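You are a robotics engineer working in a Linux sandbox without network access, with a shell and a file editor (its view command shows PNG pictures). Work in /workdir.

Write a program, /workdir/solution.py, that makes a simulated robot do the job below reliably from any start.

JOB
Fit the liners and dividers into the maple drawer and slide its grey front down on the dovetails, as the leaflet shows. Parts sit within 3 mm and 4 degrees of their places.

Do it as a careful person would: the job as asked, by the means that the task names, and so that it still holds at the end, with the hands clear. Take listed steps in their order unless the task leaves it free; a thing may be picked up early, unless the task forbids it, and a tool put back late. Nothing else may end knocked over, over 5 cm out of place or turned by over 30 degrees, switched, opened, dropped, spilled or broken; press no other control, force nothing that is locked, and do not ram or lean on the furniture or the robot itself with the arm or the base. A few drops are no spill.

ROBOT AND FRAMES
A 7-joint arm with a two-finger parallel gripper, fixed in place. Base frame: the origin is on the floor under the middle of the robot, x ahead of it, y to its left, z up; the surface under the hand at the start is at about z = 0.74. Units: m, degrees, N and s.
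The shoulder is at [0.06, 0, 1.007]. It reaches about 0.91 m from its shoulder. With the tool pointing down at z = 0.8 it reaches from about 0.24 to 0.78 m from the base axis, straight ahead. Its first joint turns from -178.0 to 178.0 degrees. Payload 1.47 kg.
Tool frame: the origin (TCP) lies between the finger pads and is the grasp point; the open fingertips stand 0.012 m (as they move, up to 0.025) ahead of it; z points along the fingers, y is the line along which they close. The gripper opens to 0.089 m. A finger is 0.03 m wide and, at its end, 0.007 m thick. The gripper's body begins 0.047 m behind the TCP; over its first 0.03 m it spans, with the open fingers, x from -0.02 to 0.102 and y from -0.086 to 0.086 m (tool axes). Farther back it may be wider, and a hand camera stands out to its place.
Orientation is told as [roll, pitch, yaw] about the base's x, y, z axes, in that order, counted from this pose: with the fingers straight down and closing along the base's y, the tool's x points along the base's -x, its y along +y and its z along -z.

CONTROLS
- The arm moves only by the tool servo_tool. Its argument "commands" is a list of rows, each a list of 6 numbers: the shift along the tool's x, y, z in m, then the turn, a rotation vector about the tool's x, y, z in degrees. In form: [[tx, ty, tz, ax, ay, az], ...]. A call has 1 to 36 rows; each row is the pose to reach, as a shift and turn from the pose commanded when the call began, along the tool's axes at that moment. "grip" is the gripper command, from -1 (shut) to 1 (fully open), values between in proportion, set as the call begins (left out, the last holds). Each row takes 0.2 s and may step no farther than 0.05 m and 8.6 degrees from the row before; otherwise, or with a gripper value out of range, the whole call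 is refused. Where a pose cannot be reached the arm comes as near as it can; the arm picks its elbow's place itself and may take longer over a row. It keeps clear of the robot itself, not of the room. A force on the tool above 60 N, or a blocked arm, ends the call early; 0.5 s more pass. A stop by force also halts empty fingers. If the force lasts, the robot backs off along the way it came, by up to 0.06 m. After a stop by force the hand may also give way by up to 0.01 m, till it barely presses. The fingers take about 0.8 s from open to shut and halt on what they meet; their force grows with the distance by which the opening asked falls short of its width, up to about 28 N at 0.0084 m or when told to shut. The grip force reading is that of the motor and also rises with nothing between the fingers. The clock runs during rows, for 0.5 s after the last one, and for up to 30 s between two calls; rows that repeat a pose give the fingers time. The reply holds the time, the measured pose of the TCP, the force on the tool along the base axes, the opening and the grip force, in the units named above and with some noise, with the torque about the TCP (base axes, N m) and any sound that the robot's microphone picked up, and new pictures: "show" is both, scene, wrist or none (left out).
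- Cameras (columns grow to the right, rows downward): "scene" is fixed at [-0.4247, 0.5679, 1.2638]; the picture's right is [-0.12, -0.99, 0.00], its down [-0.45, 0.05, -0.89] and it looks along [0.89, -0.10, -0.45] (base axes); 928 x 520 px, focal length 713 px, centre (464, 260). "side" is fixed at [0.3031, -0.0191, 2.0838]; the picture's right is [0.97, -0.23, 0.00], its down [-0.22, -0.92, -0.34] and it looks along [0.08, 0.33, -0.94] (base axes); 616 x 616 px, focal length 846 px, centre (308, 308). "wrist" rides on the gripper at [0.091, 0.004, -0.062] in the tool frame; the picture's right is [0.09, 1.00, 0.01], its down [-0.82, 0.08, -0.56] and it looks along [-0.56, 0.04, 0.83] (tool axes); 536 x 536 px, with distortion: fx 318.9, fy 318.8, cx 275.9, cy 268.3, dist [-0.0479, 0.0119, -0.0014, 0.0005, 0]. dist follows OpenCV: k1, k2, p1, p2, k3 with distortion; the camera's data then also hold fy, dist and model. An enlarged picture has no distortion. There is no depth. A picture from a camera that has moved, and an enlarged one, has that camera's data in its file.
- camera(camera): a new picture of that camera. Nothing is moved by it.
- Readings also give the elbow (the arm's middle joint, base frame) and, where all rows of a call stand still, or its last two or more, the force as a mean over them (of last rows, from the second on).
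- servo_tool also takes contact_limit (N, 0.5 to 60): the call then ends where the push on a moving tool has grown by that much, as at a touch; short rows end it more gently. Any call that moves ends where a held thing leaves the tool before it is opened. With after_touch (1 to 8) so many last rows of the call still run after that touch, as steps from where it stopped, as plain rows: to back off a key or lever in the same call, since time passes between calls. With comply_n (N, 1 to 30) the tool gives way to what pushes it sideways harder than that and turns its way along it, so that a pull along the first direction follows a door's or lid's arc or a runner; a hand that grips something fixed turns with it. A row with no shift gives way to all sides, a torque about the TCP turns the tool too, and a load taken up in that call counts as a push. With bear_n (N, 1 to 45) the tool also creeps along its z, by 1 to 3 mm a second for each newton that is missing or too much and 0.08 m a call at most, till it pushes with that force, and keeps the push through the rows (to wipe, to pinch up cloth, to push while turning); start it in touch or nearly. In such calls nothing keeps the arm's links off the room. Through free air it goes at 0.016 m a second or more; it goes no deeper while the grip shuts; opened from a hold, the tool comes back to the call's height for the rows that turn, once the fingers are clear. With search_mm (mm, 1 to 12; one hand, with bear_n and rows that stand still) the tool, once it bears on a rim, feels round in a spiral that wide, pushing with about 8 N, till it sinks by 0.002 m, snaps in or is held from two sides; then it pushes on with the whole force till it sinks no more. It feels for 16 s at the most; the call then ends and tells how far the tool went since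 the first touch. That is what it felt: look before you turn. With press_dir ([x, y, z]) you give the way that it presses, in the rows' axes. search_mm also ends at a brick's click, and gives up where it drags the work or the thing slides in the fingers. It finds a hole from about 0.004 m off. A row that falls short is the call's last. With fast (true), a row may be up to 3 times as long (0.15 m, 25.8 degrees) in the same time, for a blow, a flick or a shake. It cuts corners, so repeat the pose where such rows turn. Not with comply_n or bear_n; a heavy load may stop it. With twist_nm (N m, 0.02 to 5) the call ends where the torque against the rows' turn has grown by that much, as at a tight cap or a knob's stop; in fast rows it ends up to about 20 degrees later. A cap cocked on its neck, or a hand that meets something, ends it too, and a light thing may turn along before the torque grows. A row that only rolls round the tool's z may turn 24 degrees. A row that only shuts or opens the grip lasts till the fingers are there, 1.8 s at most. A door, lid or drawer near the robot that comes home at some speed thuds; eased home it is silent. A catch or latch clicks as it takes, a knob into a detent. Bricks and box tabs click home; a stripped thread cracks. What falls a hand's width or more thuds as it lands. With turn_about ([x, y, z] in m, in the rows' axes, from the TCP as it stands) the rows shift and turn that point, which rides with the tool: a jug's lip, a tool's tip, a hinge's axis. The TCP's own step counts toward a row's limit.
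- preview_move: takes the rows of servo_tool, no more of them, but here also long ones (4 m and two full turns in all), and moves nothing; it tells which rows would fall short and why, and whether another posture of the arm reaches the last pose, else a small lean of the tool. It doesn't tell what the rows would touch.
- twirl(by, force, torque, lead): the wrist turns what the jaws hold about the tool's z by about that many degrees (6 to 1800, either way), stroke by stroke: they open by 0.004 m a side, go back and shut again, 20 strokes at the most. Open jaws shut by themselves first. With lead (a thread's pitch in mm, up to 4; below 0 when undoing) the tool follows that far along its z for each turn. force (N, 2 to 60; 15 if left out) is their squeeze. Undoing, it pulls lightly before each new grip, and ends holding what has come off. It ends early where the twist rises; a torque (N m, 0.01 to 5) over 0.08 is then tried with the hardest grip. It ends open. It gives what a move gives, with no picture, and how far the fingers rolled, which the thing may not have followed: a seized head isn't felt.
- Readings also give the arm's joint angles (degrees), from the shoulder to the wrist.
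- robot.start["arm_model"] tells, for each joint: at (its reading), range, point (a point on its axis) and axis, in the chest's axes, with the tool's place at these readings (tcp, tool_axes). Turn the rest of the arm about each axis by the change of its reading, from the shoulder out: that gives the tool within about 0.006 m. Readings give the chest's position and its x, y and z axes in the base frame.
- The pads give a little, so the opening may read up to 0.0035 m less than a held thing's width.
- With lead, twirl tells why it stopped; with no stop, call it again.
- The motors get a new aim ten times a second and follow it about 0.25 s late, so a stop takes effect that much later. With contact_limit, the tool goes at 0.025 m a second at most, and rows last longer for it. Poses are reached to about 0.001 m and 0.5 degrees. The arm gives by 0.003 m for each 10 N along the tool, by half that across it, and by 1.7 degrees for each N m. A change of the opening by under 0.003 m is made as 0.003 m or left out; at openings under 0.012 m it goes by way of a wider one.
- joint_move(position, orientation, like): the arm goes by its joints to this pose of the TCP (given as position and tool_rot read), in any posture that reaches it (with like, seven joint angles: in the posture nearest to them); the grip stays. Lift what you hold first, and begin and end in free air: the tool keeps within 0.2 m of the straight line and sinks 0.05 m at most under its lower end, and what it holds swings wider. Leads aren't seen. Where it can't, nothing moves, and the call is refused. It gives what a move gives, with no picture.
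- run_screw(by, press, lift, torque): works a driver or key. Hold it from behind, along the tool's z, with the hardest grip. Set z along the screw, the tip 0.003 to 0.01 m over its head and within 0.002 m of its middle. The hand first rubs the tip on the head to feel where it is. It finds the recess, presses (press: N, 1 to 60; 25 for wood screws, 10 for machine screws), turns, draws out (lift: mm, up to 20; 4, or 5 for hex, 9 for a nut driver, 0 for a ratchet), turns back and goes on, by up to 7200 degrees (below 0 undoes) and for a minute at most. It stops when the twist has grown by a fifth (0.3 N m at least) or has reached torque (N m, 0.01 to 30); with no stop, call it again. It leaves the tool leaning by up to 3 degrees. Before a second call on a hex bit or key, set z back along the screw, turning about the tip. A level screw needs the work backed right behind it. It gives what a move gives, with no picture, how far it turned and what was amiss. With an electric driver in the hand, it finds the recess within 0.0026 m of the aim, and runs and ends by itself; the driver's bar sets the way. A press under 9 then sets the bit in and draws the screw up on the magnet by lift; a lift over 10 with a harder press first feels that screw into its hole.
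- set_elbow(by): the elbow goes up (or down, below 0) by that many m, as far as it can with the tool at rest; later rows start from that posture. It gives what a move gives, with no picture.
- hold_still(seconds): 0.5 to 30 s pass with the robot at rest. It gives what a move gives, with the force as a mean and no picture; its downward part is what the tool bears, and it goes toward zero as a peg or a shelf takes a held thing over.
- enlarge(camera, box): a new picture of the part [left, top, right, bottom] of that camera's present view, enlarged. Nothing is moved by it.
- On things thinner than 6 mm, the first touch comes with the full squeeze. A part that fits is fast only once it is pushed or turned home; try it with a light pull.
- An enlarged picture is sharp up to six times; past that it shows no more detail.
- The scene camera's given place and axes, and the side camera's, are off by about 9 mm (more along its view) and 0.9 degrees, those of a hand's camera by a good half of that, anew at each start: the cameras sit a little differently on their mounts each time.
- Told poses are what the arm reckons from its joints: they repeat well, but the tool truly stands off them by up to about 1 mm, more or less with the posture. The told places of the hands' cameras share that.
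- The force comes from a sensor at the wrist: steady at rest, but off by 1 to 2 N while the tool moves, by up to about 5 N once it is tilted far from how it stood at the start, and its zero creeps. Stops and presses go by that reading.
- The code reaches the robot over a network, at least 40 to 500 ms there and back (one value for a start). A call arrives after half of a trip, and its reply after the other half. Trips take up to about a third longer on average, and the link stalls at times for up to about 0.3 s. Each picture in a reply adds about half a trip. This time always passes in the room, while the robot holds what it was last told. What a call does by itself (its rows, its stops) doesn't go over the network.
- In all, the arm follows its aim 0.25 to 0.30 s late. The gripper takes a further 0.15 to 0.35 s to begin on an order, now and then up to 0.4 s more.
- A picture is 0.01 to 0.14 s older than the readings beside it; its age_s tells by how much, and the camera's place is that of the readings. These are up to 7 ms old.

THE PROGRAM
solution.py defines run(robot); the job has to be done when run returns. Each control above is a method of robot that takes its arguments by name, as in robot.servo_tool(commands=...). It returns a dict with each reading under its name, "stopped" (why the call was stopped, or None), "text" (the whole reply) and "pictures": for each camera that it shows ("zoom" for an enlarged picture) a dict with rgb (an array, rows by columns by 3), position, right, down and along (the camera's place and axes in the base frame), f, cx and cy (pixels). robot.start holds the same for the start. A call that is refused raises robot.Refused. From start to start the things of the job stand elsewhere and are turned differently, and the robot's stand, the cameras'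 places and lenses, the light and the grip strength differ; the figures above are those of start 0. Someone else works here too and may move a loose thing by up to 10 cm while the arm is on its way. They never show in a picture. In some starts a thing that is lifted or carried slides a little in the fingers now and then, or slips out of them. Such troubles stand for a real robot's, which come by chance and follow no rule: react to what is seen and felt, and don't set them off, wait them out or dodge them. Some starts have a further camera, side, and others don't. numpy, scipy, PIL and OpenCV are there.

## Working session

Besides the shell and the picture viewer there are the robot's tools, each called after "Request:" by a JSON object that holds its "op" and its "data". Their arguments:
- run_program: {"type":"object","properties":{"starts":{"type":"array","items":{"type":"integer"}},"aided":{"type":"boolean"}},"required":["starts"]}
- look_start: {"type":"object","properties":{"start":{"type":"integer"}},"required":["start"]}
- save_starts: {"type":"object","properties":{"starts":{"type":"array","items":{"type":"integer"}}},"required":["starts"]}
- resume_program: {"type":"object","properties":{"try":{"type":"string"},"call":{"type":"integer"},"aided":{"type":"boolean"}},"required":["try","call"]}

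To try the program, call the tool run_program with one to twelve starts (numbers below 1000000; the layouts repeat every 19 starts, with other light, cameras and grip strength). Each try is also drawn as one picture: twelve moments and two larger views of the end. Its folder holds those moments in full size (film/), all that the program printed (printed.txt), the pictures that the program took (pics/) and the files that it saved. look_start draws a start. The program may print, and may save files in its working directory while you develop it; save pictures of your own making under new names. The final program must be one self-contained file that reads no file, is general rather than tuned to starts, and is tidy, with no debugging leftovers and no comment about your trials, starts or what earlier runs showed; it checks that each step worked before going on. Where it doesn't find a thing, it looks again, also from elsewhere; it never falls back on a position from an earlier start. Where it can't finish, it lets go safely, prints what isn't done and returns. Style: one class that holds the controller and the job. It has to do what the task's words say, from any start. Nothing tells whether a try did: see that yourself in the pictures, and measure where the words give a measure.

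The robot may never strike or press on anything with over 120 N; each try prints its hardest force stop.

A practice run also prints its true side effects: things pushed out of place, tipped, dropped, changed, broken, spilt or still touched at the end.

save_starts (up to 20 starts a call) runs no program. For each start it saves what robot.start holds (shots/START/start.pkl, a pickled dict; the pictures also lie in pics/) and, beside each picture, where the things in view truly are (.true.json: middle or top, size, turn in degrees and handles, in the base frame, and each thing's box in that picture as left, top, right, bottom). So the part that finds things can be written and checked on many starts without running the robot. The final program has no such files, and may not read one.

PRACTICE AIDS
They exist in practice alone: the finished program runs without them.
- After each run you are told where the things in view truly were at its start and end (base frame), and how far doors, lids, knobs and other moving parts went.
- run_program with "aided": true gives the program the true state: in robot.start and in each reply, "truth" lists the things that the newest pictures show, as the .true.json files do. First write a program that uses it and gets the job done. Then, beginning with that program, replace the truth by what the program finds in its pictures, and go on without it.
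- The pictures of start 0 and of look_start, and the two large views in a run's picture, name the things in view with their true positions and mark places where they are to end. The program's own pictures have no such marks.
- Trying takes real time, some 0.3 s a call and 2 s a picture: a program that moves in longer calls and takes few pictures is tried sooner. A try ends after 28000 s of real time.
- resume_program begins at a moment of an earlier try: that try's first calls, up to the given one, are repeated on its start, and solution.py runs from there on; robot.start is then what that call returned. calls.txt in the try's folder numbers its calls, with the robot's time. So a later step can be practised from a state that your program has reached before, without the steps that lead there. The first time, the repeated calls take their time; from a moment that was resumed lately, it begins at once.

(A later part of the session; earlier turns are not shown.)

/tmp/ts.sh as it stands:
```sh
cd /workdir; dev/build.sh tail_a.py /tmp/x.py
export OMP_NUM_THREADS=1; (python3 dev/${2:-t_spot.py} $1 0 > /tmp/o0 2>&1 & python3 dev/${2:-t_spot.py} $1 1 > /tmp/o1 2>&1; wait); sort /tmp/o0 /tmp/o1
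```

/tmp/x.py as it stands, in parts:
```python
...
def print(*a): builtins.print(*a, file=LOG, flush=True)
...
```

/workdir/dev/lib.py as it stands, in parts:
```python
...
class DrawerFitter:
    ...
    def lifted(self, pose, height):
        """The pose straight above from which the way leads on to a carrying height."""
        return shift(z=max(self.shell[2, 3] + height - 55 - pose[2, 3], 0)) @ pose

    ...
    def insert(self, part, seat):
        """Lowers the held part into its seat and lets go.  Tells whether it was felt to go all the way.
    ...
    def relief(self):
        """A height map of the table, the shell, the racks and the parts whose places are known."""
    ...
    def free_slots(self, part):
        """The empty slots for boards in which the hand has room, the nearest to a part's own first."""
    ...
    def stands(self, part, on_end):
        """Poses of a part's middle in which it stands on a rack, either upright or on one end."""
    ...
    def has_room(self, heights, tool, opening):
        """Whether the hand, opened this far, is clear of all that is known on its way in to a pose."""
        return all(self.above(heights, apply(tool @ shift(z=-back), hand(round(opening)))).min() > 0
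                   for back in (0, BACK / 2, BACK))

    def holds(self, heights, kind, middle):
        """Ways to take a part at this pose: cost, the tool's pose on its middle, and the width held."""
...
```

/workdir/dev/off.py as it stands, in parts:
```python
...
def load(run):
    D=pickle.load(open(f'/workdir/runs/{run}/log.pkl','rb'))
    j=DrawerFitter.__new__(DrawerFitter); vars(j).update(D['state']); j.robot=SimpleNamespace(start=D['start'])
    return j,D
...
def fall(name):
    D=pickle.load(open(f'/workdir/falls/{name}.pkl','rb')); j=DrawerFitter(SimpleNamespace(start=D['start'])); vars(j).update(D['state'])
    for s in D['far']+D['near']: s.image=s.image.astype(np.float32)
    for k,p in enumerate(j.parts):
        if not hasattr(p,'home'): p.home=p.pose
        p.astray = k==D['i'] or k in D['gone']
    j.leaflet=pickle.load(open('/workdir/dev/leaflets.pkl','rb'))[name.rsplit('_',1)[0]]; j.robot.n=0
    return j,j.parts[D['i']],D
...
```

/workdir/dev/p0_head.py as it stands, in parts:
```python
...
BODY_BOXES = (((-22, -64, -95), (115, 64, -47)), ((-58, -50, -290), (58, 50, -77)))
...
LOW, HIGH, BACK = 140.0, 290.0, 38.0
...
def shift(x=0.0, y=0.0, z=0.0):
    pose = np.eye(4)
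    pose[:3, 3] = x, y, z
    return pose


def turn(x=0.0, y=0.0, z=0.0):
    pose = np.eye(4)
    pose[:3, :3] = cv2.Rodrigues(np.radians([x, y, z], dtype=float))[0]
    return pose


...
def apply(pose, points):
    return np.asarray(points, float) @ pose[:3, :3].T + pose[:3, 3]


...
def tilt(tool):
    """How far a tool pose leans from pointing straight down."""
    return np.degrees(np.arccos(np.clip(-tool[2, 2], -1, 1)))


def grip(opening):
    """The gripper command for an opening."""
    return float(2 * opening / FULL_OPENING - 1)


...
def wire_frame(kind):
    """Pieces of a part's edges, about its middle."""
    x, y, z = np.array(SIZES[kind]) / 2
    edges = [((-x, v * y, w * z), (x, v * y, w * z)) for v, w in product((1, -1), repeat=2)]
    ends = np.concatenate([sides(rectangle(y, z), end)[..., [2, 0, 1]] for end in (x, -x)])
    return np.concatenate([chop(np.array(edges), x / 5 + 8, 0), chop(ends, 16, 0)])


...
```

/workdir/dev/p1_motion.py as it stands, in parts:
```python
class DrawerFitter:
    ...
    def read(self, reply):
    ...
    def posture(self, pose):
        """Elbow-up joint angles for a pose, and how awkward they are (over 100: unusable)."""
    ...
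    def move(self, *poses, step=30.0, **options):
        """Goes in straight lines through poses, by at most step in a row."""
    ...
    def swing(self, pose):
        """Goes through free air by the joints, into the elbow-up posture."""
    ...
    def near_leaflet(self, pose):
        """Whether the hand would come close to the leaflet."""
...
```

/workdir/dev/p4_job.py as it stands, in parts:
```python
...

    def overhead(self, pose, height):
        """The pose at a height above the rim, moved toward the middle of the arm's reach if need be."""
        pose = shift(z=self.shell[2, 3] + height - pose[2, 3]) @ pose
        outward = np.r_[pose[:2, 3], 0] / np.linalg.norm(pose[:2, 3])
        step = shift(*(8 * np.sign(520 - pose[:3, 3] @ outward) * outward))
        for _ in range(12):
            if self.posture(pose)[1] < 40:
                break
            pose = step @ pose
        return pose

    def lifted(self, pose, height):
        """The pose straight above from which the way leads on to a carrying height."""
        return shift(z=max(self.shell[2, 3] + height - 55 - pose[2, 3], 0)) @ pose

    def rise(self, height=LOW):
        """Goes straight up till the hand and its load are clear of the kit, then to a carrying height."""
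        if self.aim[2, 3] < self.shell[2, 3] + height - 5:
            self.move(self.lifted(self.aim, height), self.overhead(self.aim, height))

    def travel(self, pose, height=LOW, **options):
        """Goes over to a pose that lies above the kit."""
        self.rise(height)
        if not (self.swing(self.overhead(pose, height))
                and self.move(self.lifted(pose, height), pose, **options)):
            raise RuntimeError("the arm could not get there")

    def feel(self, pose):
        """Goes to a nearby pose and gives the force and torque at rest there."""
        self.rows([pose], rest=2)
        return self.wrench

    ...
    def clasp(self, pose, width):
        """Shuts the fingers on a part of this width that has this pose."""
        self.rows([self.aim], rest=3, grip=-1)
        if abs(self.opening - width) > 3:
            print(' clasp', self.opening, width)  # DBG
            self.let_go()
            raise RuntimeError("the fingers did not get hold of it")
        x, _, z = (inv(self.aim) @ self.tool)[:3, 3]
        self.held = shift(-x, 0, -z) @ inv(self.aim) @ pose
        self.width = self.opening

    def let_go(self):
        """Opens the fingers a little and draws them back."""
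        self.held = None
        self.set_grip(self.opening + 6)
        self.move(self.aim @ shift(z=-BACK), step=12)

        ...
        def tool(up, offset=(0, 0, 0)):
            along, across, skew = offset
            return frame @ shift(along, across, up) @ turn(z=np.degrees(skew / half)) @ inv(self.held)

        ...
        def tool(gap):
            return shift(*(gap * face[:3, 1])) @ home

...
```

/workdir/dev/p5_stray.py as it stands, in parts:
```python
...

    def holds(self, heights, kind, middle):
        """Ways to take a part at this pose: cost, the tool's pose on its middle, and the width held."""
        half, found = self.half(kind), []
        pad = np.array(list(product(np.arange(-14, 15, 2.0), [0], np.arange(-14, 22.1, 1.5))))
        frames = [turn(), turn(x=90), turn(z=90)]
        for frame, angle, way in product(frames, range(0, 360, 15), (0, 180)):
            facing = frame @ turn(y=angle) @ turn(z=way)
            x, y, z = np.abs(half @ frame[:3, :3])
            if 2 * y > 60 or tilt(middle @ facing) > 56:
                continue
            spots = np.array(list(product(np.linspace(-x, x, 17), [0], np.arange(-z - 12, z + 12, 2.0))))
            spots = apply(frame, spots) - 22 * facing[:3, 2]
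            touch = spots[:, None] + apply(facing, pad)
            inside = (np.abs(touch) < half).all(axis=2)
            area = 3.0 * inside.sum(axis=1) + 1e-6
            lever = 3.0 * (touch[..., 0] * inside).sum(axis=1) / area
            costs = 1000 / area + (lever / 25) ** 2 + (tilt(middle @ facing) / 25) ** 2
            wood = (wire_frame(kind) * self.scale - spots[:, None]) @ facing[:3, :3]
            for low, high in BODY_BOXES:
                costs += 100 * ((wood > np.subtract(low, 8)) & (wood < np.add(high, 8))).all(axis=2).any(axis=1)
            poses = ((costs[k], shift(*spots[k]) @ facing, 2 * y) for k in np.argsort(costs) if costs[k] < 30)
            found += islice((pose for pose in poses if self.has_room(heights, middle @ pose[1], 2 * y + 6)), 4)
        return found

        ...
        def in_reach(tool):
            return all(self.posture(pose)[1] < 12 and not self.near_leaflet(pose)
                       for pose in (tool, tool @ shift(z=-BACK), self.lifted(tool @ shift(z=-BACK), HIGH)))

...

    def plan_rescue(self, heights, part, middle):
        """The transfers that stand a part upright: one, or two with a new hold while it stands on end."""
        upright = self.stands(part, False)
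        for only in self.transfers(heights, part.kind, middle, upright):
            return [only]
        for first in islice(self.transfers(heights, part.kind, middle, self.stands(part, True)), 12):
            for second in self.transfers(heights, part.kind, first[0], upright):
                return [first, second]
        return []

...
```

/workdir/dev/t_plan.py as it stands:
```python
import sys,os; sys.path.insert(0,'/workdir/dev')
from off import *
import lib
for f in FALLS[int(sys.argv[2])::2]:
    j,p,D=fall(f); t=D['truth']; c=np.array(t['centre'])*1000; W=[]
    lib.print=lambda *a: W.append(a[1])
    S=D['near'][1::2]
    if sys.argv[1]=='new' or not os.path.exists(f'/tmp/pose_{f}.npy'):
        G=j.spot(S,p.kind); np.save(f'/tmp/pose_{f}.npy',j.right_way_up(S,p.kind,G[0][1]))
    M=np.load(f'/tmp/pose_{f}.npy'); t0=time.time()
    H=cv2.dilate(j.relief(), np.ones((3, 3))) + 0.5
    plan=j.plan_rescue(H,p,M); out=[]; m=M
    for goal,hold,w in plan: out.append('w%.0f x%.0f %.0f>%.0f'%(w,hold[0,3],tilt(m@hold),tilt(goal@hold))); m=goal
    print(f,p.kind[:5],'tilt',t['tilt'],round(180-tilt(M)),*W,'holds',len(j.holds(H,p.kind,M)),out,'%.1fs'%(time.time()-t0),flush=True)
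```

```bash
cd /workdir; sed -i 's/wood = (wire_frame(kind) \* self.scale - spots/wood = (wire_frame(kind).reshape(-1, 3) * self.scale - spots/' dev/p5_stray.py; sed -i 's/; sort \/tmp\/o0 \/tmp\/o1/; grep -q Traceback \/tmp\/o0 \/tmp\/o1 \&\& tail -n 5 \/tmp\/o0 \/tmp\/o1 || sort \/tmp\/o0 \/tmp\/o1/' /tmp/ts.sh; wc -l dev/p*.py; bash /tmp/ts.sh new t_plan.py
```

```text
  236 dev/p0_head.py
  134 dev/p1_motion.py
  214 dev/p2_vision.py
  190 dev/p3_survey.py
  373 dev/p4_job.py
  342 dev/p5_stray.py
   22 dev/pecks.py
 1511 total
013_21_0 short tilt 0 180 holds 52 ['w9 x0 0>0'] 1.8s
013_24_0 long  tilt 25 25 [0.22 4.32] holds 1 [] 1.3s
014_19_0 long  tilt 90 90 [0.04 6.24] holds 10 ['w49 x83 1>75', 'w10 x32 30>60'] 6.8s
014_19_1 cross tilt 55 54 [ 8.56 -8.77] holds 32 ['w10 x57 54>0'] 0.9s
014_19_2 short tilt 90 88 holds 43 [] 2.3s
014_22_0 long  tilt 3 3 [-0.78  2.59] holds 56 ['w9 x-0 3>0'] 0.5s
014_22_1 cross tilt 49 48 [-5.96  6.11] holds 48 ['w9 x91 52>15'] 1.0s
014_22_2 short tilt 90 90 holds 56 [] 2.3s
014_25_0 short tilt 90 90 holds 32 [] 2.2s
014_26_0 side  tilt 139 139 holds 2 [] 3.0s
014_27_0 long  tilt 90 91 [-0.12  3.78] holds 54 [] 8.3s
014_27_1 cross tilt 78 77 [ 6.68 -6.  ] holds 44 ['w47 x3 33>60', 'w9 x-56 45>45'] 3.6s
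014_27_2 short tilt 0 179 holds 56 ['w9 x0 1>0'] 2.0s
014_28_0 cross tilt 4 4 [-9.08  0.85] holds 64 ['w10 x-11 26>30'] 0.6s
014_28_1 short tilt 90 88 holds 9 [] 2.4s
014_30_0 long  tilt 90 79 [3.18 0.97] holds 0 [] 0.6s
014_30_1 cross tilt 80 79 [-6.    7.77] holds 47 ['w46 x-38 48>45', 'w9 x2 45>45'] 1.4s
014_30_2 short tilt 66 114 holds 54 [] 2.6s
014_35_0 long  tilt 0 1 [-0.53  3.91] holds 49 ['w10 x-0 1>0'] 0.6s
014_35_1 cross tilt 0 1 [-8.74  0.96] holds 32 ['w10 x-0 1>0'] 0.8s
014_35_2 short tilt 82 82 holds 46 [] 2.2s
014_36_0 long  tilt 100 100 [ 3.28 -1.4 ] holds 52 [] 8.8s
014_36_1 cross tilt 90 88 [ 5.55 -6.  ] holds 0 [] 0.7s
014_36_2 short tilt 91 97 holds 0 [] 2.7s
014_37_0 side  tilt 0 179 holds 55 ['w10 x0 1>0'] 0.6s
014_8_0 short tilt 90 90 holds 44 [] 2.4s
014_9_0 short tilt 0 90 holds 0 [] 2.3s
```

```bash
cd /workdir; cat > dev/t_why.py <<'E'
import sys,os; sys.path.insert(0,'/workdir/dev')
from off import *
from collections import Counter
for f in sys.argv[1:]:
    j,p,D=fall(f); M=np.load(f'/tmp/pose_{f}.npy')
    H=cv2.dilate(j.relief(), np.ones((3, 3))) + 0.5
    def reach(tool): return [round(j.posture(pose)[1]) for pose in (tool, j.lifted(tool @ shift(z=-BACK), HIGH))]
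    hs=j.holds(H,p.kind,M); print(f,len(j.free_slots(p)),'r',np.linalg.norm(M[:2,3]).round())
    for c,h,w in hs[::4]:
        C=Counter()
        for end in (False,True):
            for g in j.stands(p,end):
                t=g@h
                if tilt(t)<80: C[int(end),'room' if not j.has_room(H,shift(z=-4)@t,w+8) else 'reach' if max(reach(t))>=12 else 'leaf' if j.near_leaflet(t) else 'OK']+=1
        print('  c%.0f w%.0f'%(c,w),h[:3,3].round(),'tilt',round(tilt(M@h)),'camz',round((M@h)[2,0],1),reach(M@h),j.posture(M@h)[0][3:].round(),dict(C))
E
python3 dev/t_why.py 014_8_0 014_27_0 014_26_0 013_24_0
```

```text
014_8_0 8 r 511.0
  c4 w47 [ 0. 19. -0.] tilt 0 camz 0.0 [12, 11] [132.  -1.  32. 166.] {}
  c4 w47 [ 0. 19. -0.] tilt 0 camz -0.0 [0, 0] [132.  -1.  32. -14.] {}
  c7 w47 [-2. 22. -0.] tilt 15 camz 0.3 [13, 12] [116.  -5.  54. 170.] {(1, 'room'): 32}
  c7 w47 [-2. 22. -0.] tilt 15 camz -0.3 [0, 0] [116.  -5.  54. -10.] {(1, 'room'): 32}
  c14 w47 [-1. 24. -0.] tilt 30 camz 0.5 [13, 12] [ 99.  -6.  75. 172.] {(1, 'room'): 32}
  c23 w47 [-6. 24. -0.] tilt 45 camz 0.7 [13, 285] [ 78.  -8.  97. 172.] {(1, 'room'): 32}
  c23 w47 [ 6. 24. -0.] tilt 45 camz 0.7 [24, 37] [ 144.  148.   22. -162.] {(1, 'room'): 32}
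  c14 w47 [ 1. 24. -0.] tilt 30 camz -0.5 [34, 9] [138. 112.   4.  61.] {(1, 'room'): 32}
  c14 w47 [ 1. 24. -0.] tilt 30 camz 0.5 [37, 1] [ 138.  112.    4. -119.] {(1, 'room'): 32}
  c7 w47 [ 2. 22. -0.] tilt 15 camz -0.3 [17, 10] [145.  19.  10. 148.] {(1, 'room'): 32}
  c7 w47 [ 2. 22. -0.] tilt 15 camz 0.3 [10, 0] [145.  19.  10. -32.] {(1, 'room'): 32}
014_27_0 7 r 541.0
  c3 w47 [ 0. 15. -0.] tilt 1 camz 0.0 [215, 214] [124.  -1.  36. 176.] {}
  c3 w47 [ 0. 15. -0.] tilt 1 camz -0.0 [0, 0] [125.  -1.  36.  -4.] {}
  c4 w47 [-6. 12. -0.] tilt 15 camz 0.3 [215, 215] [107.  -2.  59. 177.] {(1, 'room'): 16}
  c4 w47 [-6. 12. -0.] tilt 15 camz -0.3 [0, 0] [107.  -2.  59.  -3.] {(1, 'OK'): 14, (1, 'room'): 2}
  c5 w47 [ 1.  8. -0.] tilt 30 camz 0.5 [215, 215] [ 89.  -3.  80. 177.] {(1, 'room'): 13, (1, 'OK'): 1, (1, 'reach'): 2}
  c6 w47 [-36.  14.  -0.] tilt 30 camz -0.5 [0, 236] [76. -2. 86. -3.] {(1, 'OK'): 14, (1, 'reach'): 2}
  c7 w47 [-3. 12. -0.] tilt 45 camz 0.7 [215, 443] [ 62.  -3. 105. 177.] {(1, 'OK'): 8, (1, 'room'): 6, (1, 'reach'): 2}
  c25 w47 [-40.  24.  -0.] tilt 45 camz -0.7 [28, 238] [ 29.  -3. 121.  -3.] {(1, 'OK'): 14, (1, 'reach'): 2}
  c26 w47 [53. 24. -0.] tilt 45 camz -0.7 [1286, 76] [163. -10. -48. 178.] {(1, 'OK'): 14, (1, 'reach'): 2}
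  c7 w47 [-9. 12. -0.] tilt 45 camz 0.7 [848, 20] [151.  -9. -43.  -0.] {(1, 'room'): 11, (1, 'OK'): 3, (1, 'reach'): 2}
  c5 w47 [23. 10. -0.] tilt 30 camz -0.5 [501, 13] [ 152.  -15.  -17. -175.] {(1, 'OK'): 14, (1, 'reach'): 2}
  c5 w47 [11. 10. -0.] tilt 30 camz 0.5 [261, 0] [150. -16. -16.   6.] {(1, 'room'): 11, (1, 'OK'): 3, (1, 'reach'): 2}
  c4 w47 [ 6. 10. -0.] tilt 15 camz -0.3 [17, 214] [139.   4.  11. 172.] {(1, 'OK'): 14, (1, 'room'): 2}
  c4 w47 [ 6. 10. -0.] tilt 15 camz 0.3 [4, 0] [139.   4.  11.  -8.] {(1, 'room'): 16}
014_26_0 1 r 532.0
  c28 w9 [-118.    0.  -29.] tilt 50 camz 0.4 [1, 0] [129. -49.  66.  90.] {(0, 'reach'): 2, (1, 'reach'): 3, (1, 'OK'): 1}
013_24_0 5 r 478.0
  c18 w9 [-103.    0.   18.] tilt 29 camz 0.2 [11, 215] [ 105.  -30.   60. -163.] {(0, 'room'): 2, (0, 'reach'): 3, (0, 'OK'): 2, (0, 'leaf'): 1, (1, 'room'): 8, (1, 'reach'): 8}
```

```bash
cd /workdir; python3 - <<'E'
p='/workdir/dev/p4_job.py'; s=open(p).read()
a=s.index("    def overhead"); b=s.index("    def feel")
s=s[:a]+'''    def overhead(self, pose, height):
        """The pose at a height above the rim, moved toward the middle of the arm's reach if need be.

        High up, where its load has room to swing, the tool points straight down.
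        """
        pose = shift(z=self.shell[2, 3] + height - pose[2, 3]) @ (plumb(pose) if height > LOW else pose)
        outward = np.r_[pose[:2, 3], 0] / np.linalg.norm(pose[:2, 3])
        step = shift(*(8 * np.sign(520 - pose[:3, 3] @ outward) * outward))
        for _ in range(12):
            if self.posture(pose)[1] < 40:
                break
            pose = step @ pose
        return pose

    def lifted(self, pose):
        """The pose straight above at which the hand and a board in it are clear of the kit."""
        return shift(z=max(self.shell[2, 3] + 85 - pose[2, 3], 0)) @ pose

    def rise(self, height=LOW):
        if self.aim[2, 3] < self.shell[2, 3] + height - 5:
            self.move(self.lifted(self.aim), self.overhead(self.aim, height))

    def travel(self, pose, height=LOW, **options):
        """Goes over, at a carrying height, to a pose that lies above the kit."""
        self.rise(height)
        if not (self.swing(self.overhead(pose, height)) and self.move(self.lifted(pose), pose, **options)):
            raise RuntimeError("the arm could not get there")

'''+s[b:]
s=s.replace('''        self.let_go()
        self.rise(height)
''','''        self.let_go()
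        self.move(shift(z=50) @ self.aim)
        self.rise(height)
''')
open(p,'w').write(s)
p='/workdir/dev/p0_head.py'; s=open(p).read()
s=s.replace('''def grip(opening)''','''def plumb(tool):
    """A tool pose turned the shortest way to point straight down."""
    axis = np.cross(tool[2, :3], [0, 0, 1])
    return tool @ turn(*(axis * tilt(tool) / max(np.linalg.norm(axis), 1e-9)))


def grip(opening)''')
open(p,'w').write(s)
p='/workdir/dev/p5_stray.py'; s=open(p).read()
a=s.index("    def holds"); b=s.index("    def plan_rescue")
s=s[:a]+'''    def in_reach(self, tool):
        """Whether the arm can come down to a pose in one easy posture."""
        poses = tool, shift(z=60) @ tool @ shift(z=-BACK), self.overhead(tool, HIGH)
        joints, awkward = zip(*(self.posture(pose) for pose in poses))
        return (max(awkward) < 40 and awkward[0] < 15 and np.ptp(joints, axis=0).max() < 130
                and not any(self.near_leaflet(pose) for pose in poses))

    def holds(self, heights, kind, middle):
        """Ways to take a part at this pose: cost, the tool's pose on its middle, and the width held."""
        half, found = self.half(kind), []
        pad = np.array(list(product(np.arange(-14, 15, 2.0), [0], np.arange(-14, 22.1, 1.5))))
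        corners = wire_frame(kind).reshape(-1, 3) * self.scale
        for frame, angle, way in product((turn(), turn(x=90), turn(y=90) @ turn(x=90)), range(0, 360, 15), (0, 180)):
            facing = frame @ turn(y=angle) @ turn(z=way)
            x, y, z = np.abs(half @ frame[:3, :3])
            if 2 * y > 60 or tilt(middle @ facing) > 56 or not self.in_reach(middle @ facing):
                continue
            for along in np.linspace(-x, x, 7 + int(x / 10)):
                spots = apply(frame, [(along, 0, deep) for deep in np.arange(-z - 12, z + 12)]) - 22 * facing[:3, 2]
                area = 3.0 * (np.abs(spots[:, None] + apply(facing, pad)) < half).all(axis=2).sum(axis=1)
                costs = 1000 / (area + 1) + (along / 25) ** 2 + (tilt(middle @ facing) / 25) ** 2
                wood = (corners - spots[:, None]) @ facing[:3, :3]
                for low, high in BODY_BOXES:
                    costs += 100 * ((wood > np.subtract(low, 8)) & (wood < np.add(high, 8))).all(axis=2).any(axis=1)
                options = ((costs[k], shift(*spots[k]) @ facing, 2 * y) for k in np.argsort(costs) if costs[k] < 35)
                found += islice((option for option in options if self.has_room(heights, middle @ option[1], 2 * y + 6)), 1)
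        return found

    def transfers(self, heights, kind, middle, goals):
        """Yields the ways to carry a part from one pose to a goal, the best first: goal, hold and width."""
        options = [(cost + (tilt(goal @ hold) / 25) ** 2, goal, hold, width)
                   for cost, hold, width in self.holds(heights, kind, middle) for goal in goals
                   if tilt(goal @ hold) < 80]
        for _, goal, hold, width in sorted(options, key=lambda option: option[0]):
            if (self.has_room(heights, shift(z=-4) @ goal @ hold, width + 8)
                    and self.in_reach(goal @ hold) and self.in_reach(middle @ hold)):
                yield goal, hold, width

'''+s[b:]
open(p,'w').write(s)
E
bash /tmp/ts.sh old t_plan.py
```

```text
013_21_0 short tilt 0 180 holds 97 ['w9 x0 0>0'] 1.8s
013_24_0 long  tilt 25 25 holds 0 [] 1.0s
014_19_0 long  tilt 90 90 holds 9 ['w49 x83 1>75', 'w10 x34 15>75'] 7.6s
014_19_1 cross tilt 55 54 holds 28 ['w10 x60 54>0'] 2.9s
014_19_2 short tilt 90 88 holds 48 ['w53 x-0 28>60'] 3.4s
014_22_0 long  tilt 3 3 holds 127 ['w9 x-1 18>15'] 0.7s
014_22_1 cross tilt 49 48 holds 17 ['w9 x92 52>15'] 1.6s
014_22_2 short tilt 90 90 holds 2 [] 3.2s
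014_25_0 short tilt 90 90 holds 23 [] 1.8s
014_26_0 side  tilt 139 139 holds 1 ['w9 x-118 50>60', 'w9 x-16 45>45'] 3.4s
014_27_0 long  tilt 90 91 holds 56 ['w47 x-12 15>75', 'w9 x-9 45>45'] 1.7s
014_27_1 cross tilt 78 77 holds 120 ['w47 x-11 33>60', 'w9 x12 45>45'] 1.9s
014_27_2 short tilt 0 179 holds 13 ['w9 x-6 15>15'] 1.3s
014_28_0 cross tilt 4 4 holds 98 ['w10 x-4 26>30'] 0.7s
014_28_1 short tilt 90 88 holds 0 [] 8.7s
014_30_0 long  tilt 90 79 holds 0 [] 1.4s
014_30_1 cross tilt 80 79 holds 82 ['w46 x-11 29>60', 'w9 x-16 45>45'] 2.5s
014_30_2 short tilt 66 114 holds 11 ['w50 x-0 10>60'] 0.7s
014_35_0 long  tilt 0 1 holds 140 ['w10 x-0 1>0'] 1.2s
014_35_1 cross tilt 0 1 holds 113 ['w10 x7 1>0'] 1.8s
014_35_2 short tilt 82 82 holds 3 [] 1.0s
014_36_0 long  tilt 100 100 holds 168 ['w47 x4 43>45', 'w9 x40 30>60'] 3.5s
014_36_1 cross tilt 90 88 holds 0 [] 1.6s
014_36_2 short tilt 91 97 holds 0 [] 9.8s
014_37_0 side  tilt 0 179 holds 193 ['w10 x6 15>15'] 1.2s
014_8_0 short tilt 90 90 holds 34 ['w47 x-12 15>75', 'w9 x-6 30>60'] 2.3s
014_9_0 short tilt 0 90 holds 0 [] 1.5s
```

```bash
cd /workdir/dev && ls -la && wc -l p[0-9]_*.py && cat p0_head.py p1_motion.py
```

```text
total 288
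drwxr-xr-x  2 agent agent  4096 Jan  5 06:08 .
drwxr-xr-x 10 agent agent  4096 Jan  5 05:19 ..
-rw-r--r--  1 agent agent  3652 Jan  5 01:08 base.py
-rwxr-xr-x  1 agent agent   117 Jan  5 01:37 build.sh
-rw-r--r--  1 agent agent  5119 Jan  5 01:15 cal0.py
-rw-r--r--  1 agent agent   950 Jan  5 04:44 falls.py
-rw-r--r--  1 agent agent   861 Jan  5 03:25 inhand.py
-rw-r--r--  1 agent agent  7394 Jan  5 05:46 leaflets.pkl
-rw-r--r--  1 agent agent 80077 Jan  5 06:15 lib.py
-rw-r--r--  1 agent agent  1719 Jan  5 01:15 meas.py
-rw-r--r--  1 agent agent   603 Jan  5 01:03 mont.py
-rw-r--r--  1 agent agent  1128 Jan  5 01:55 moved.py
-rw-r--r--  1 agent agent  2731 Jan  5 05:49 off.py
-rw-r--r--  1 agent agent  9583 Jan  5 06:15 p0_head.py
-rw-r--r--  1 agent agent  6493 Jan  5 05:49 p1_motion.py
-rw-r--r--  1 agent agent 11954 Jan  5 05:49 p2_vision.py
-rw-r--r--  1 agent agent 11352 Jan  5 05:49 p3_survey.py
-rw-r--r--  1 agent agent 19805 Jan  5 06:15 p4_job.py
-rw-r--r--  1 agent agent 20890 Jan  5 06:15 p5_stray.py
-rw-r--r--  1 agent agent  1231 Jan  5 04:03 pecks.py
-rw-r--r--  1 agent agent   961 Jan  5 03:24 slips.py
-rw-r--r--  1 agent agent  1008 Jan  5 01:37 spy.py
-rw-r--r--  1 agent agent   691 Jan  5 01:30 t2.py
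-rw-r--r--  1 agent agent  1617 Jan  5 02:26 t3.py
-rw-r--r--  1 agent agent   806 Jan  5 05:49 t_plan.py
-rw-r--r--  1 agent agent   690 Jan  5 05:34 t_spot.py
-rw-r--r--  1 agent agent  1021 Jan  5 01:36 t_survey.py
-rw-r--r--  1 agent agent   894 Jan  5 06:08 t_why.py
-rw-r--r--  1 agent agent  1588 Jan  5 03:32 tail_a.py
-rw-r--r--  1 agent agent  2536 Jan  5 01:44 tail_b.py
-rw-r--r--  1 agent agent  1554 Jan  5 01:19 tail_collect.py
-rw-r--r--  1 agent agent  3024 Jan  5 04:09 tail_drop.py
-rw-r--r--  1 agent agent   334 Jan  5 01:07 util.py
-rw-r--r--  1 agent agent   386 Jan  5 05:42 v_spot.py
-rw-r--r--  1 agent agent   240 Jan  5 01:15 x5.npy
  242 p0_head.py
  134 p1_motion.py
  214 p2_vision.py
  190 p3_survey.py
  375 p4_job.py
  342 p5_stray.py
 1497 total
"""Fits the liners and dividers into the drawer shell and slides its front on.

Lengths are in mm and angles in degrees.  A pose is a 4 x 4 matrix.  A part's frame lies in the
middle of its top edge, x along it and z up.  The shell's frame lies in the middle of its rim,
with y toward its back.  All of the kit shares one scale, which is measured.
"""
from contextlib import suppress
from functools import cache
from itertools import combinations, islice, product
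from types import SimpleNamespace

import cv2
import numpy as np
from scipy.ndimage import gaussian_filter1d
from scipy.optimize import least_squares, linear_sum_assignment
from scipy.spatial.transform import Rotation
from scipy.special import expit

# The kit at scale 1.
SHELL_X, SHELL_Y, SHELL_HEIGHT, WALL = 129.85, 119.25, 61.5, 11.2
DOVETAIL, RACK = 8.7, 6.0
INNER_X, INNER_Y = SHELL_X - WALL, SHELL_Y - WALL
THICK, HEIGHT, SUNK = 9.5, 48.0, 3.5
GROOVE, GROOVE_DEPTH, ROW, LANE = 10.5, 3.0, 50.1, 56.85
SIZES = {
    "side liner": (214.6, THICK, HEIGHT),
    "end liner": (216.2, THICK, HEIGHT),
    "long divider": (200.6, THICK, HEIGHT),
    "cross divider": (221.6, THICK, HEIGHT),
    "short divider": (52.0, THICK, HEIGHT),
    "front": (293.0, 18.0, 101.3),
}
HANDLE = (25.0, -30.5, -50.6)
LEAFLET = (134.0, 420.0, 265.0)
BOARDS = 2 * ["side liner"] + 2 * ["end liner"] + 3 * ["long divider"] + ["cross divider"]
# Where a divider's notches may be, either way round, and whether in its top (1) or bottom (-1).
NOTCHES = {"long divider": ((-ROW, ROW), 1), "cross divider": ((-LANE, 0, LANE), -1)}

# The shell and the racks as blocks that are mirrored in x and y: from and to x, from and to y, top.
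SHELL_BLOCKS = ((0, SHELL_X, 0, SHELL_Y, -HEIGHT - SUNK), (INNER_X, SHELL_X, 0, SHELL_Y, 0),
                (0, SHELL_X, INNER_Y, SHELL_Y, 0), (SHELL_X, SHELL_X + 4, 0, 100, -22))
RACK_BLOCKS = {
    "board": ((0, 96, 0, 19.5, 0), (69.5, 84.5, 6, 19.5, 17)),
    "short divider": ((0, 160, 0, 30, 0), (0, 160, 6, 16, 16)),
    "front": ((0, 96, 0, 30, 0), (69.5, 84.5, 10, 23, 17)),
}
MAP_SIZE, MAP_CELL, DIRECTIONS, CONTRAST = 800, 1.5, 18, 0.14

# The leaflet's steps: the kind of part, and its x, y and heading in the shell.
STEPS = (
    ("side liner", THICK / 2 - INNER_X, 0, -90), ("side liner", INNER_X - THICK / 2, 0, 90),
    ("end liner", 0, THICK / 2 - INNER_Y, 0), ("end liner", 0, INNER_Y - THICK / 2, 180),
    ("long divider", -LANE, 0, 90), ("long divider", 0, 0, 90), ("long divider", LANE, 0, 90),
    ("cross divider", 0, ROW, 0),
    ("short divider", -1.5 * LANE, 0, 0), ("short divider", -0.5 * LANE, -ROW, 0),
    ("short divider", 0.5 * LANE, 0, 0), ("short divider", 1.5 * LANE, -ROW, 0),
    ("front", 0, -SHELL_Y - 9.6, 0),
)

# The hand.
TOOL_DOWN = np.diag([-1.0, 1.0, -1.0, 1.0])
FINGERTIP, FULL_OPENING = 25.0, 88.7
# Half width, thickness, top and bottom of the boxes that enclose a finger.
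FINGER_BOXES = ((16, 7, -17, 25), (9, 14, -17, 17), (15, 19, -50, -15), (9, 55, -50, -28))
# Low and high corners of the boxes that enclose the body with the camera, and the wrist.
BODY_BOXES = (((-22, -64, -95), (115, 64, -47)), ((-58, -50, -290), (58, 50, -77)))
# Carrying heights above the rim, the way back from a hold, and the camera's places round a stray part.
LOW, HIGH, BACK = 140.0, 290.0, 38.0
AROUND = ((60, 70, 240), (-60, 70, 240), (-60, -70, 240), (60, -70, 240))


def shift(x=0.0, y=0.0, z=0.0):
    pose = np.eye(4)
    pose[:3, 3] = x, y, z
    return pose


def turn(x=0.0, y=0.0, z=0.0):
    pose = np.eye(4)
    pose[:3, :3] = cv2.Rodrigues(np.radians([x, y, z], dtype=float))[0]
    return pose


def twist(six):
    """The pose of a shift and a rotation vector."""
    return shift(*six[:3]) @ turn(*six[3:6])


def untwist(pose):
    return np.r_[pose[:3, 3], Rotation.from_matrix(pose[:3, :3]).as_rotvec(degrees=True)]


def inv(pose):
    return np.linalg.inv(pose)


def apply(pose, points):
    return np.asarray(points, float) @ pose[:3, :3].T + pose[:3, 3]


def heading(vector):
    return np.degrees(np.arctan2(vector[1], vector[0]))


def wrap(angle):
    return (angle + 180.0) % 360.0 - 180.0


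def level(pose):
    """The same place and heading, without any lean."""
    return shift(*pose[:3, 3]) @ turn(z=heading(pose[:3, 0]))


def tilt(tool):
    """How far a tool pose leans from pointing straight down."""
    return np.degrees(np.arccos(np.clip(-tool[2, 2], -1, 1)))


def plumb(tool):
    """A tool pose turned the shortest way to point straight down."""
    axis = np.cross(tool[2, :3], [0, 0, 1])
    return tool @ turn(*(axis * tilt(tool) / max(np.linalg.norm(axis), 1e-9)))


def grip(opening):
    """The gripper command for an opening."""
    return float(2 * opening / FULL_OPENING - 1)


def sides(corners, z=0.0):
    """The edges of a polygon, as pairs of points.  Wood lies to the left of an edge."""
    points = np.c_[np.array(corners, float), np.full(len(corners), z)]
    return np.stack([points, np.roll(points, -1, axis=0)], axis=1)


def rectangle(x, y):
    return [(-x, -y), (x, -y), (x, y), (-x, y)]


def lattice(x, y):
    """Points spread over a rectangle."""
    return np.array([(u * x, v * y, 0.0) for u in np.linspace(-1, 1, 7) for v in np.linspace(-1, 1, 7)])


def rim_edges():
    return np.concatenate([sides(rectangle(SHELL_X, SHELL_Y)),
                           sides(rectangle(INNER_X, INNER_Y)[::-1])])


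def dovetail_edges():
    """The broad ends of the two dovetails."""
    y = -SHELL_Y - DOVETAIL
    return np.array([[(x - 5, y, 0), (x + 5, y, 0)] for x in (WALL / 2 - SHELL_X, SHELL_X - WALL / 2)])


def outline(kind):
    """The edges of a part's top.  A liner's grooves face +y; a long divider's notch is at +x."""
    x, y = SIZES[kind][0] / 2, SIZES[kind][1] / 2

    def grooves(places, face):
        floor = face - np.sign(face) * GROOVE_DEPTH
        return [(at + side * GROOVE / 2, depth) for at in places
                for side, depth in ((-1, face), (-1, floor), (1, floor), (1, face))]

    if kind == "long divider":
        near, far = ROW - GROOVE / 2, ROW + GROOVE / 2
        body = ([(-x, -y)] + grooves((-ROW, 0), -y) + [(near, -y), (near, y)]
                + grooves((-ROW, 0), y)[::-1] + [(-x, y)])
        return np.concatenate([sides(body), sides([(far, -y), (x, -y), (x, y), (far, y)])])
    places = {"side liner": (-ROW, 0, ROW), "end liner": (-LANE, 0, LANE)}.get(kind, ())
    return sides([(-x, -y), (x, -y), (x, y)] + grooves(places, y)[::-1] + [(-x, y)])


def inner_lines(edges):
    """Lines on the plain wood beside the long edges."""
    along = edges[:, 1] - edges[:, 0]
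    length = np.linalg.norm(along, axis=1, keepdims=True)
    inward, trim = np.cross([0, 0, THICK / 2], along / length), 3 * along / length
    return np.stack([edges[:, 0] + inward + trim, edges[:, 1] + inward - trim], axis=1)[length[:, 0] > 20]


def chop(edges, longest, margin):
    """Edges cut into short pieces that stay clear of the corners."""
    pieces = []
    for a, b in edges:
        length = np.linalg.norm(b - a)
        trim = min(margin / length, 0.25)
        stops = np.linspace(trim, 1 - trim, int(np.ceil(length / longest)) + 1)
        points = a + stops[:, None] * (b - a)
        pieces.append(np.stack([points[:-1], points[1:]], axis=1))
    return np.concatenate(pieces)


@cache
def wire_frame(kind):
    """Pieces of a part's edges, about its middle."""
    x, y, z = np.array(SIZES[kind]) / 2
    edges = [((-x, v * y, w * z), (x, v * y, w * z)) for v, w in product((1, -1), repeat=2)]
    ends = np.concatenate([sides(rectangle(y, z), end)[..., [2, 0, 1]] for end in (x, -x)])
    return np.concatenate([chop(np.array(edges), x / 5 + 8, 0), chop(ends, 16, 0)])


@cache
def hand(opening):
    """Points that fill the hand, in the tool's frame.  The fingers draw back as they open."""
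    back = 55 - np.sqrt(55 ** 2 - (opening / 2 - 8.5) ** 2)
    boxes = [(low, high, 8 + (high[2] - low[2]) / 10) for low, high in BODY_BOXES]
    boxes += [((-x, side * opening / 2, top - back), (x, side * (opening / 2 + y), tip - back), 8)
              for x, y, top, tip in FINGER_BOXES for side in (1, -1)]
    return np.array([point for low, high, gap in boxes for point in
                     product(*(np.linspace(a, b, int(abs(b - a) / gap + 1.99)) for a, b in zip(low, high)))])


def best_apart(scores, places, gap, count):
    """The indices of the best scores whose places lie a gap apart."""
    order, chosen = np.argsort(-scores), []
    while len(order) and len(chosen) < count:
        chosen.append(order[0])
        order = order[np.linalg.norm(places[order] - places[order[0]], axis=1) > gap]
    return chosen


def pixels(shot, points):
    """Where points in the camera's frame lie in its picture."""
    depth = np.maximum(points[..., 2], 1e-3)
    x, y = np.clip(points[..., 0] / depth, -2, 2), np.clip(points[..., 1] / depth, -2, 2)
    k1, k2, p1, p2, k3 = shot.dist
    r2 = np.minimum(x * x + y * y, 3.0)
    gain = 1 + r2 * (k1 + r2 * (k2 + r2 * k3))
    u = x * gain + 2 * p1 * x * y + p2 * (r2 + 2 * x * x)
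    v = y * gain + p1 * (r2 + 2 * y * y) + 2 * p2 * x * y
    return np.stack([u, v], axis=-1) * shot.focal + shot.centre


def ray_hits(origin, rays, low, high, longest=np.inf):
    """Which rays pass through a box that lies along the axes."""
    rays = np.where(np.abs(rays) < 1e-9, 1e-9, rays)
    a, b = (np.asarray(low) - origin) / rays, (np.asarray(high) - origin) / rays
    enter, leave = np.minimum(a, b).max(axis=-1), np.maximum(a, b).min(axis=-1)
    return (enter < leave) & (leave > 0) & (enter < longest)


class DrawerFitter:
    """The controller and the job."""

    def __init__(self, robot):
        self.robot = robot
        self.arm = {key: np.array(value) for key, value in robot.start["arm_model"].items()}
        self.chest = np.eye(4)
        self.chest[:3, :3] = np.transpose(robot.start["chest axes"])
        self.chest[:3, 3] = 1000 * np.array(robot.start["chest position"])
        self.read(robot.start)
        self.aim = self.tool
        self.lens = self.describe(robot.start["pictures"]["wrist"])
        self.mounts = [inv(self.tool) @ self.lens.told]
        self.mount = self.mounts[0]
        self.correction = np.eye(4)
        self.calibrated = False
        self.scale = 1.0
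        self.shell = None
        self.held = None
        self.parts = []

    # Moving

    def read(self, reply):
        self.reply = reply
        self.tool = shift(*(1000 * np.array(reply["position"])))
        self.tool[:3, :3] = Rotation.from_euler("xyz", reply["tool_rot"], degrees=True).as_matrix()
        self.tool = self.tool @ TOOL_DOWN
        self.joints = np.array(reply["joint angles"])
        self.opening = 1000 * reply["opening"]
        self.wrench = np.r_[reply.get("mean force", reply["contact_force"]), reply["ft_torque"]]

    def forward(self, joints):
        """The tool's pose at these joint angles, and how it changes with each of them."""
        pose, points, axes = self.chest, [], []
        for point, axis, angle in zip(1000 * self.arm["point"], self.arm["axis"],
                                      joints - self.arm["at"]):
            points.append(apply(pose, point))
            axes.append(pose[:3, :3] @ axis)
            pose = pose @ shift(*point) @ turn(*(axis * angle)) @ shift(*-point)
        tool = shift(*(1000 * self.arm["tcp"]))
        tool[:3, :3] = self.arm["tool_axes"].T
        pose = pose @ tool
        return pose, np.c_[np.radians(np.cross(axes, pose[:3, 3] - points)), axes].T

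    def posture(self, pose):
        """Elbow-up joint angles for a pose, and how awkward they are (over 100: unusable)."""
        bearing = heading(apply(pose, [0, 0, -250]) - apply(self.chest, 1000 * self.arm["point"][0]))
        roll = wrap(bearing - heading(pose[:3, 1]) - 90)
        low, high = self.arm["range"][:, 0] + 3, self.arm["range"][:, 1] - 3
        joints, free = np.array([bearing, 10, 0, 100, 0, 70, roll]), [0, 1, 3, 4, 5, 6]
        for _ in range(25):
            reached, jacobian = self.forward(joints)
            miss = np.r_[pose[:3, 3] - reached[:3, 3], untwist(pose @ inv(reached))[3:]]
            if np.abs(miss).max() < 0.05:
                break
            step = np.linalg.lstsq(jacobian[:, free], miss, rcond=1e-3)[0]
            joints[free] += step * min(1.0, 25 / np.abs(step).max())
        joints[6] = wrap(joints[6])
        beyond = np.abs(joints - np.clip(joints, low, high)).max()
        folded, stretched = max(0, joints[3] - 140), max(0, 45 - joints[3])
        awkward = (folded / 2.5) ** 2 + (stretched / 3) ** 2 + (abs(joints[6]) / 90) ** 4
        awkward += (max(0, 15 - joints[5]) / 2) ** 2 + (abs(joints[4]) / 80) ** 4
        return joints, awkward + 200 * (beyond > 0) + 200 * (np.abs(miss).max() > 0.5)

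    def rows(self, poses, rest=1, **options):
        """Servos through poses, and notes the commanded pose."""
        commands = [untwist(inv(self.aim) @ pose) * [0.001, 0.001, 0.001, 1, 1, 1] for pose in poses]
        commands = [row.tolist() for row in commands + commands[-1:] * rest]
        self.read(self.robot.servo_tool(commands=commands, **options))
        arrived = not self.reply["stopped"] and "out of reach" not in self.reply["text"]
        if arrived:
            self.aim = poses[-1]
        elif "row's line" in (self.reply["stopped"] or ""):
            line = [a @ twist(untwist(inv(a) @ b) * k / 20)
                    for a, b in zip([self.aim] + poses, poses) for k in range(21)]
            self.aim = min(line, key=lambda pose: np.linalg.norm((pose - self.tool)[:3, 3]))
        else:
            self.aim = self.tool
        self.check_hold()
        return arrived

    def check_hold(self):
        if self.held is not None and self.opening < self.width / 2:
            self.held = None
            raise RuntimeError("it slipped out of the fingers")

    def move(self, *poses, step=30.0, **options):
        """Goes in straight lines through poses, by at most step in a row."""
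        path = [self.aim]
        for pose in poses:
            begin = path[-1]
            six = untwist(inv(begin) @ pose)
            count = int(max(np.linalg.norm(six[:3]) / step, np.linalg.norm(six[3:]) / 7) + 0.999)
            path += [begin @ twist(six * k / count) for k in range(1, count + 1)]
        return all(self.rows(path[k:k + 30], **options) for k in range(1, len(path), 30))

    def swing(self, pose):
        """Goes through free air by the joints, into the elbow-up posture."""
        angles = Rotation.from_matrix((pose @ TOOL_DOWN)[:3, :3]).as_euler("xyz", degrees=True)
        try:
            self.read(self.robot.joint_move(position=(pose[:3, 3] / 1000).tolist(),
                                            orientation=angles.tolist(),
                                            like=self.posture(pose)[0].tolist()))
        except self.robot.Refused:
            return False
        self.aim = self.tool if self.reply["stopped"] else pose
        self.check_hold()
        return not self.reply["stopped"]

        self.rows([self.aim], grip=grip(opening))

    def easiest(self, poses):
        """Of several tool poses, the one that the arm takes most easily from where it is."""
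        def effort(pose):
            joints, awkward = self.posture(pose)
            return awkward + np.abs(joints - self.joints).max() / 60
        return min(poses, key=effort)

    def viewpoint(self, place, bearing, lean=0.0):
        """The tool pose with the camera at a place, standing out toward a bearing."""
        pose = turn(z=bearing + 180) @ TOOL_DOWN @ turn(y=lean)
        return shift(*(place - apply(pose, self.mount[:3, 3]))) @ pose


    def near_leaflet(self, pose):
        """Whether the hand would come close to the leaflet."""
        if self.leaflet is None:
            return False
        x, y, z = apply(inv(self.leaflet) @ pose, hand(20)).T
        depth, width, height = LEAFLET
        return ((x > z * depth / height - 15) & (np.abs(y) < width / 2 + 45) & (z < height + 15)).any()
```

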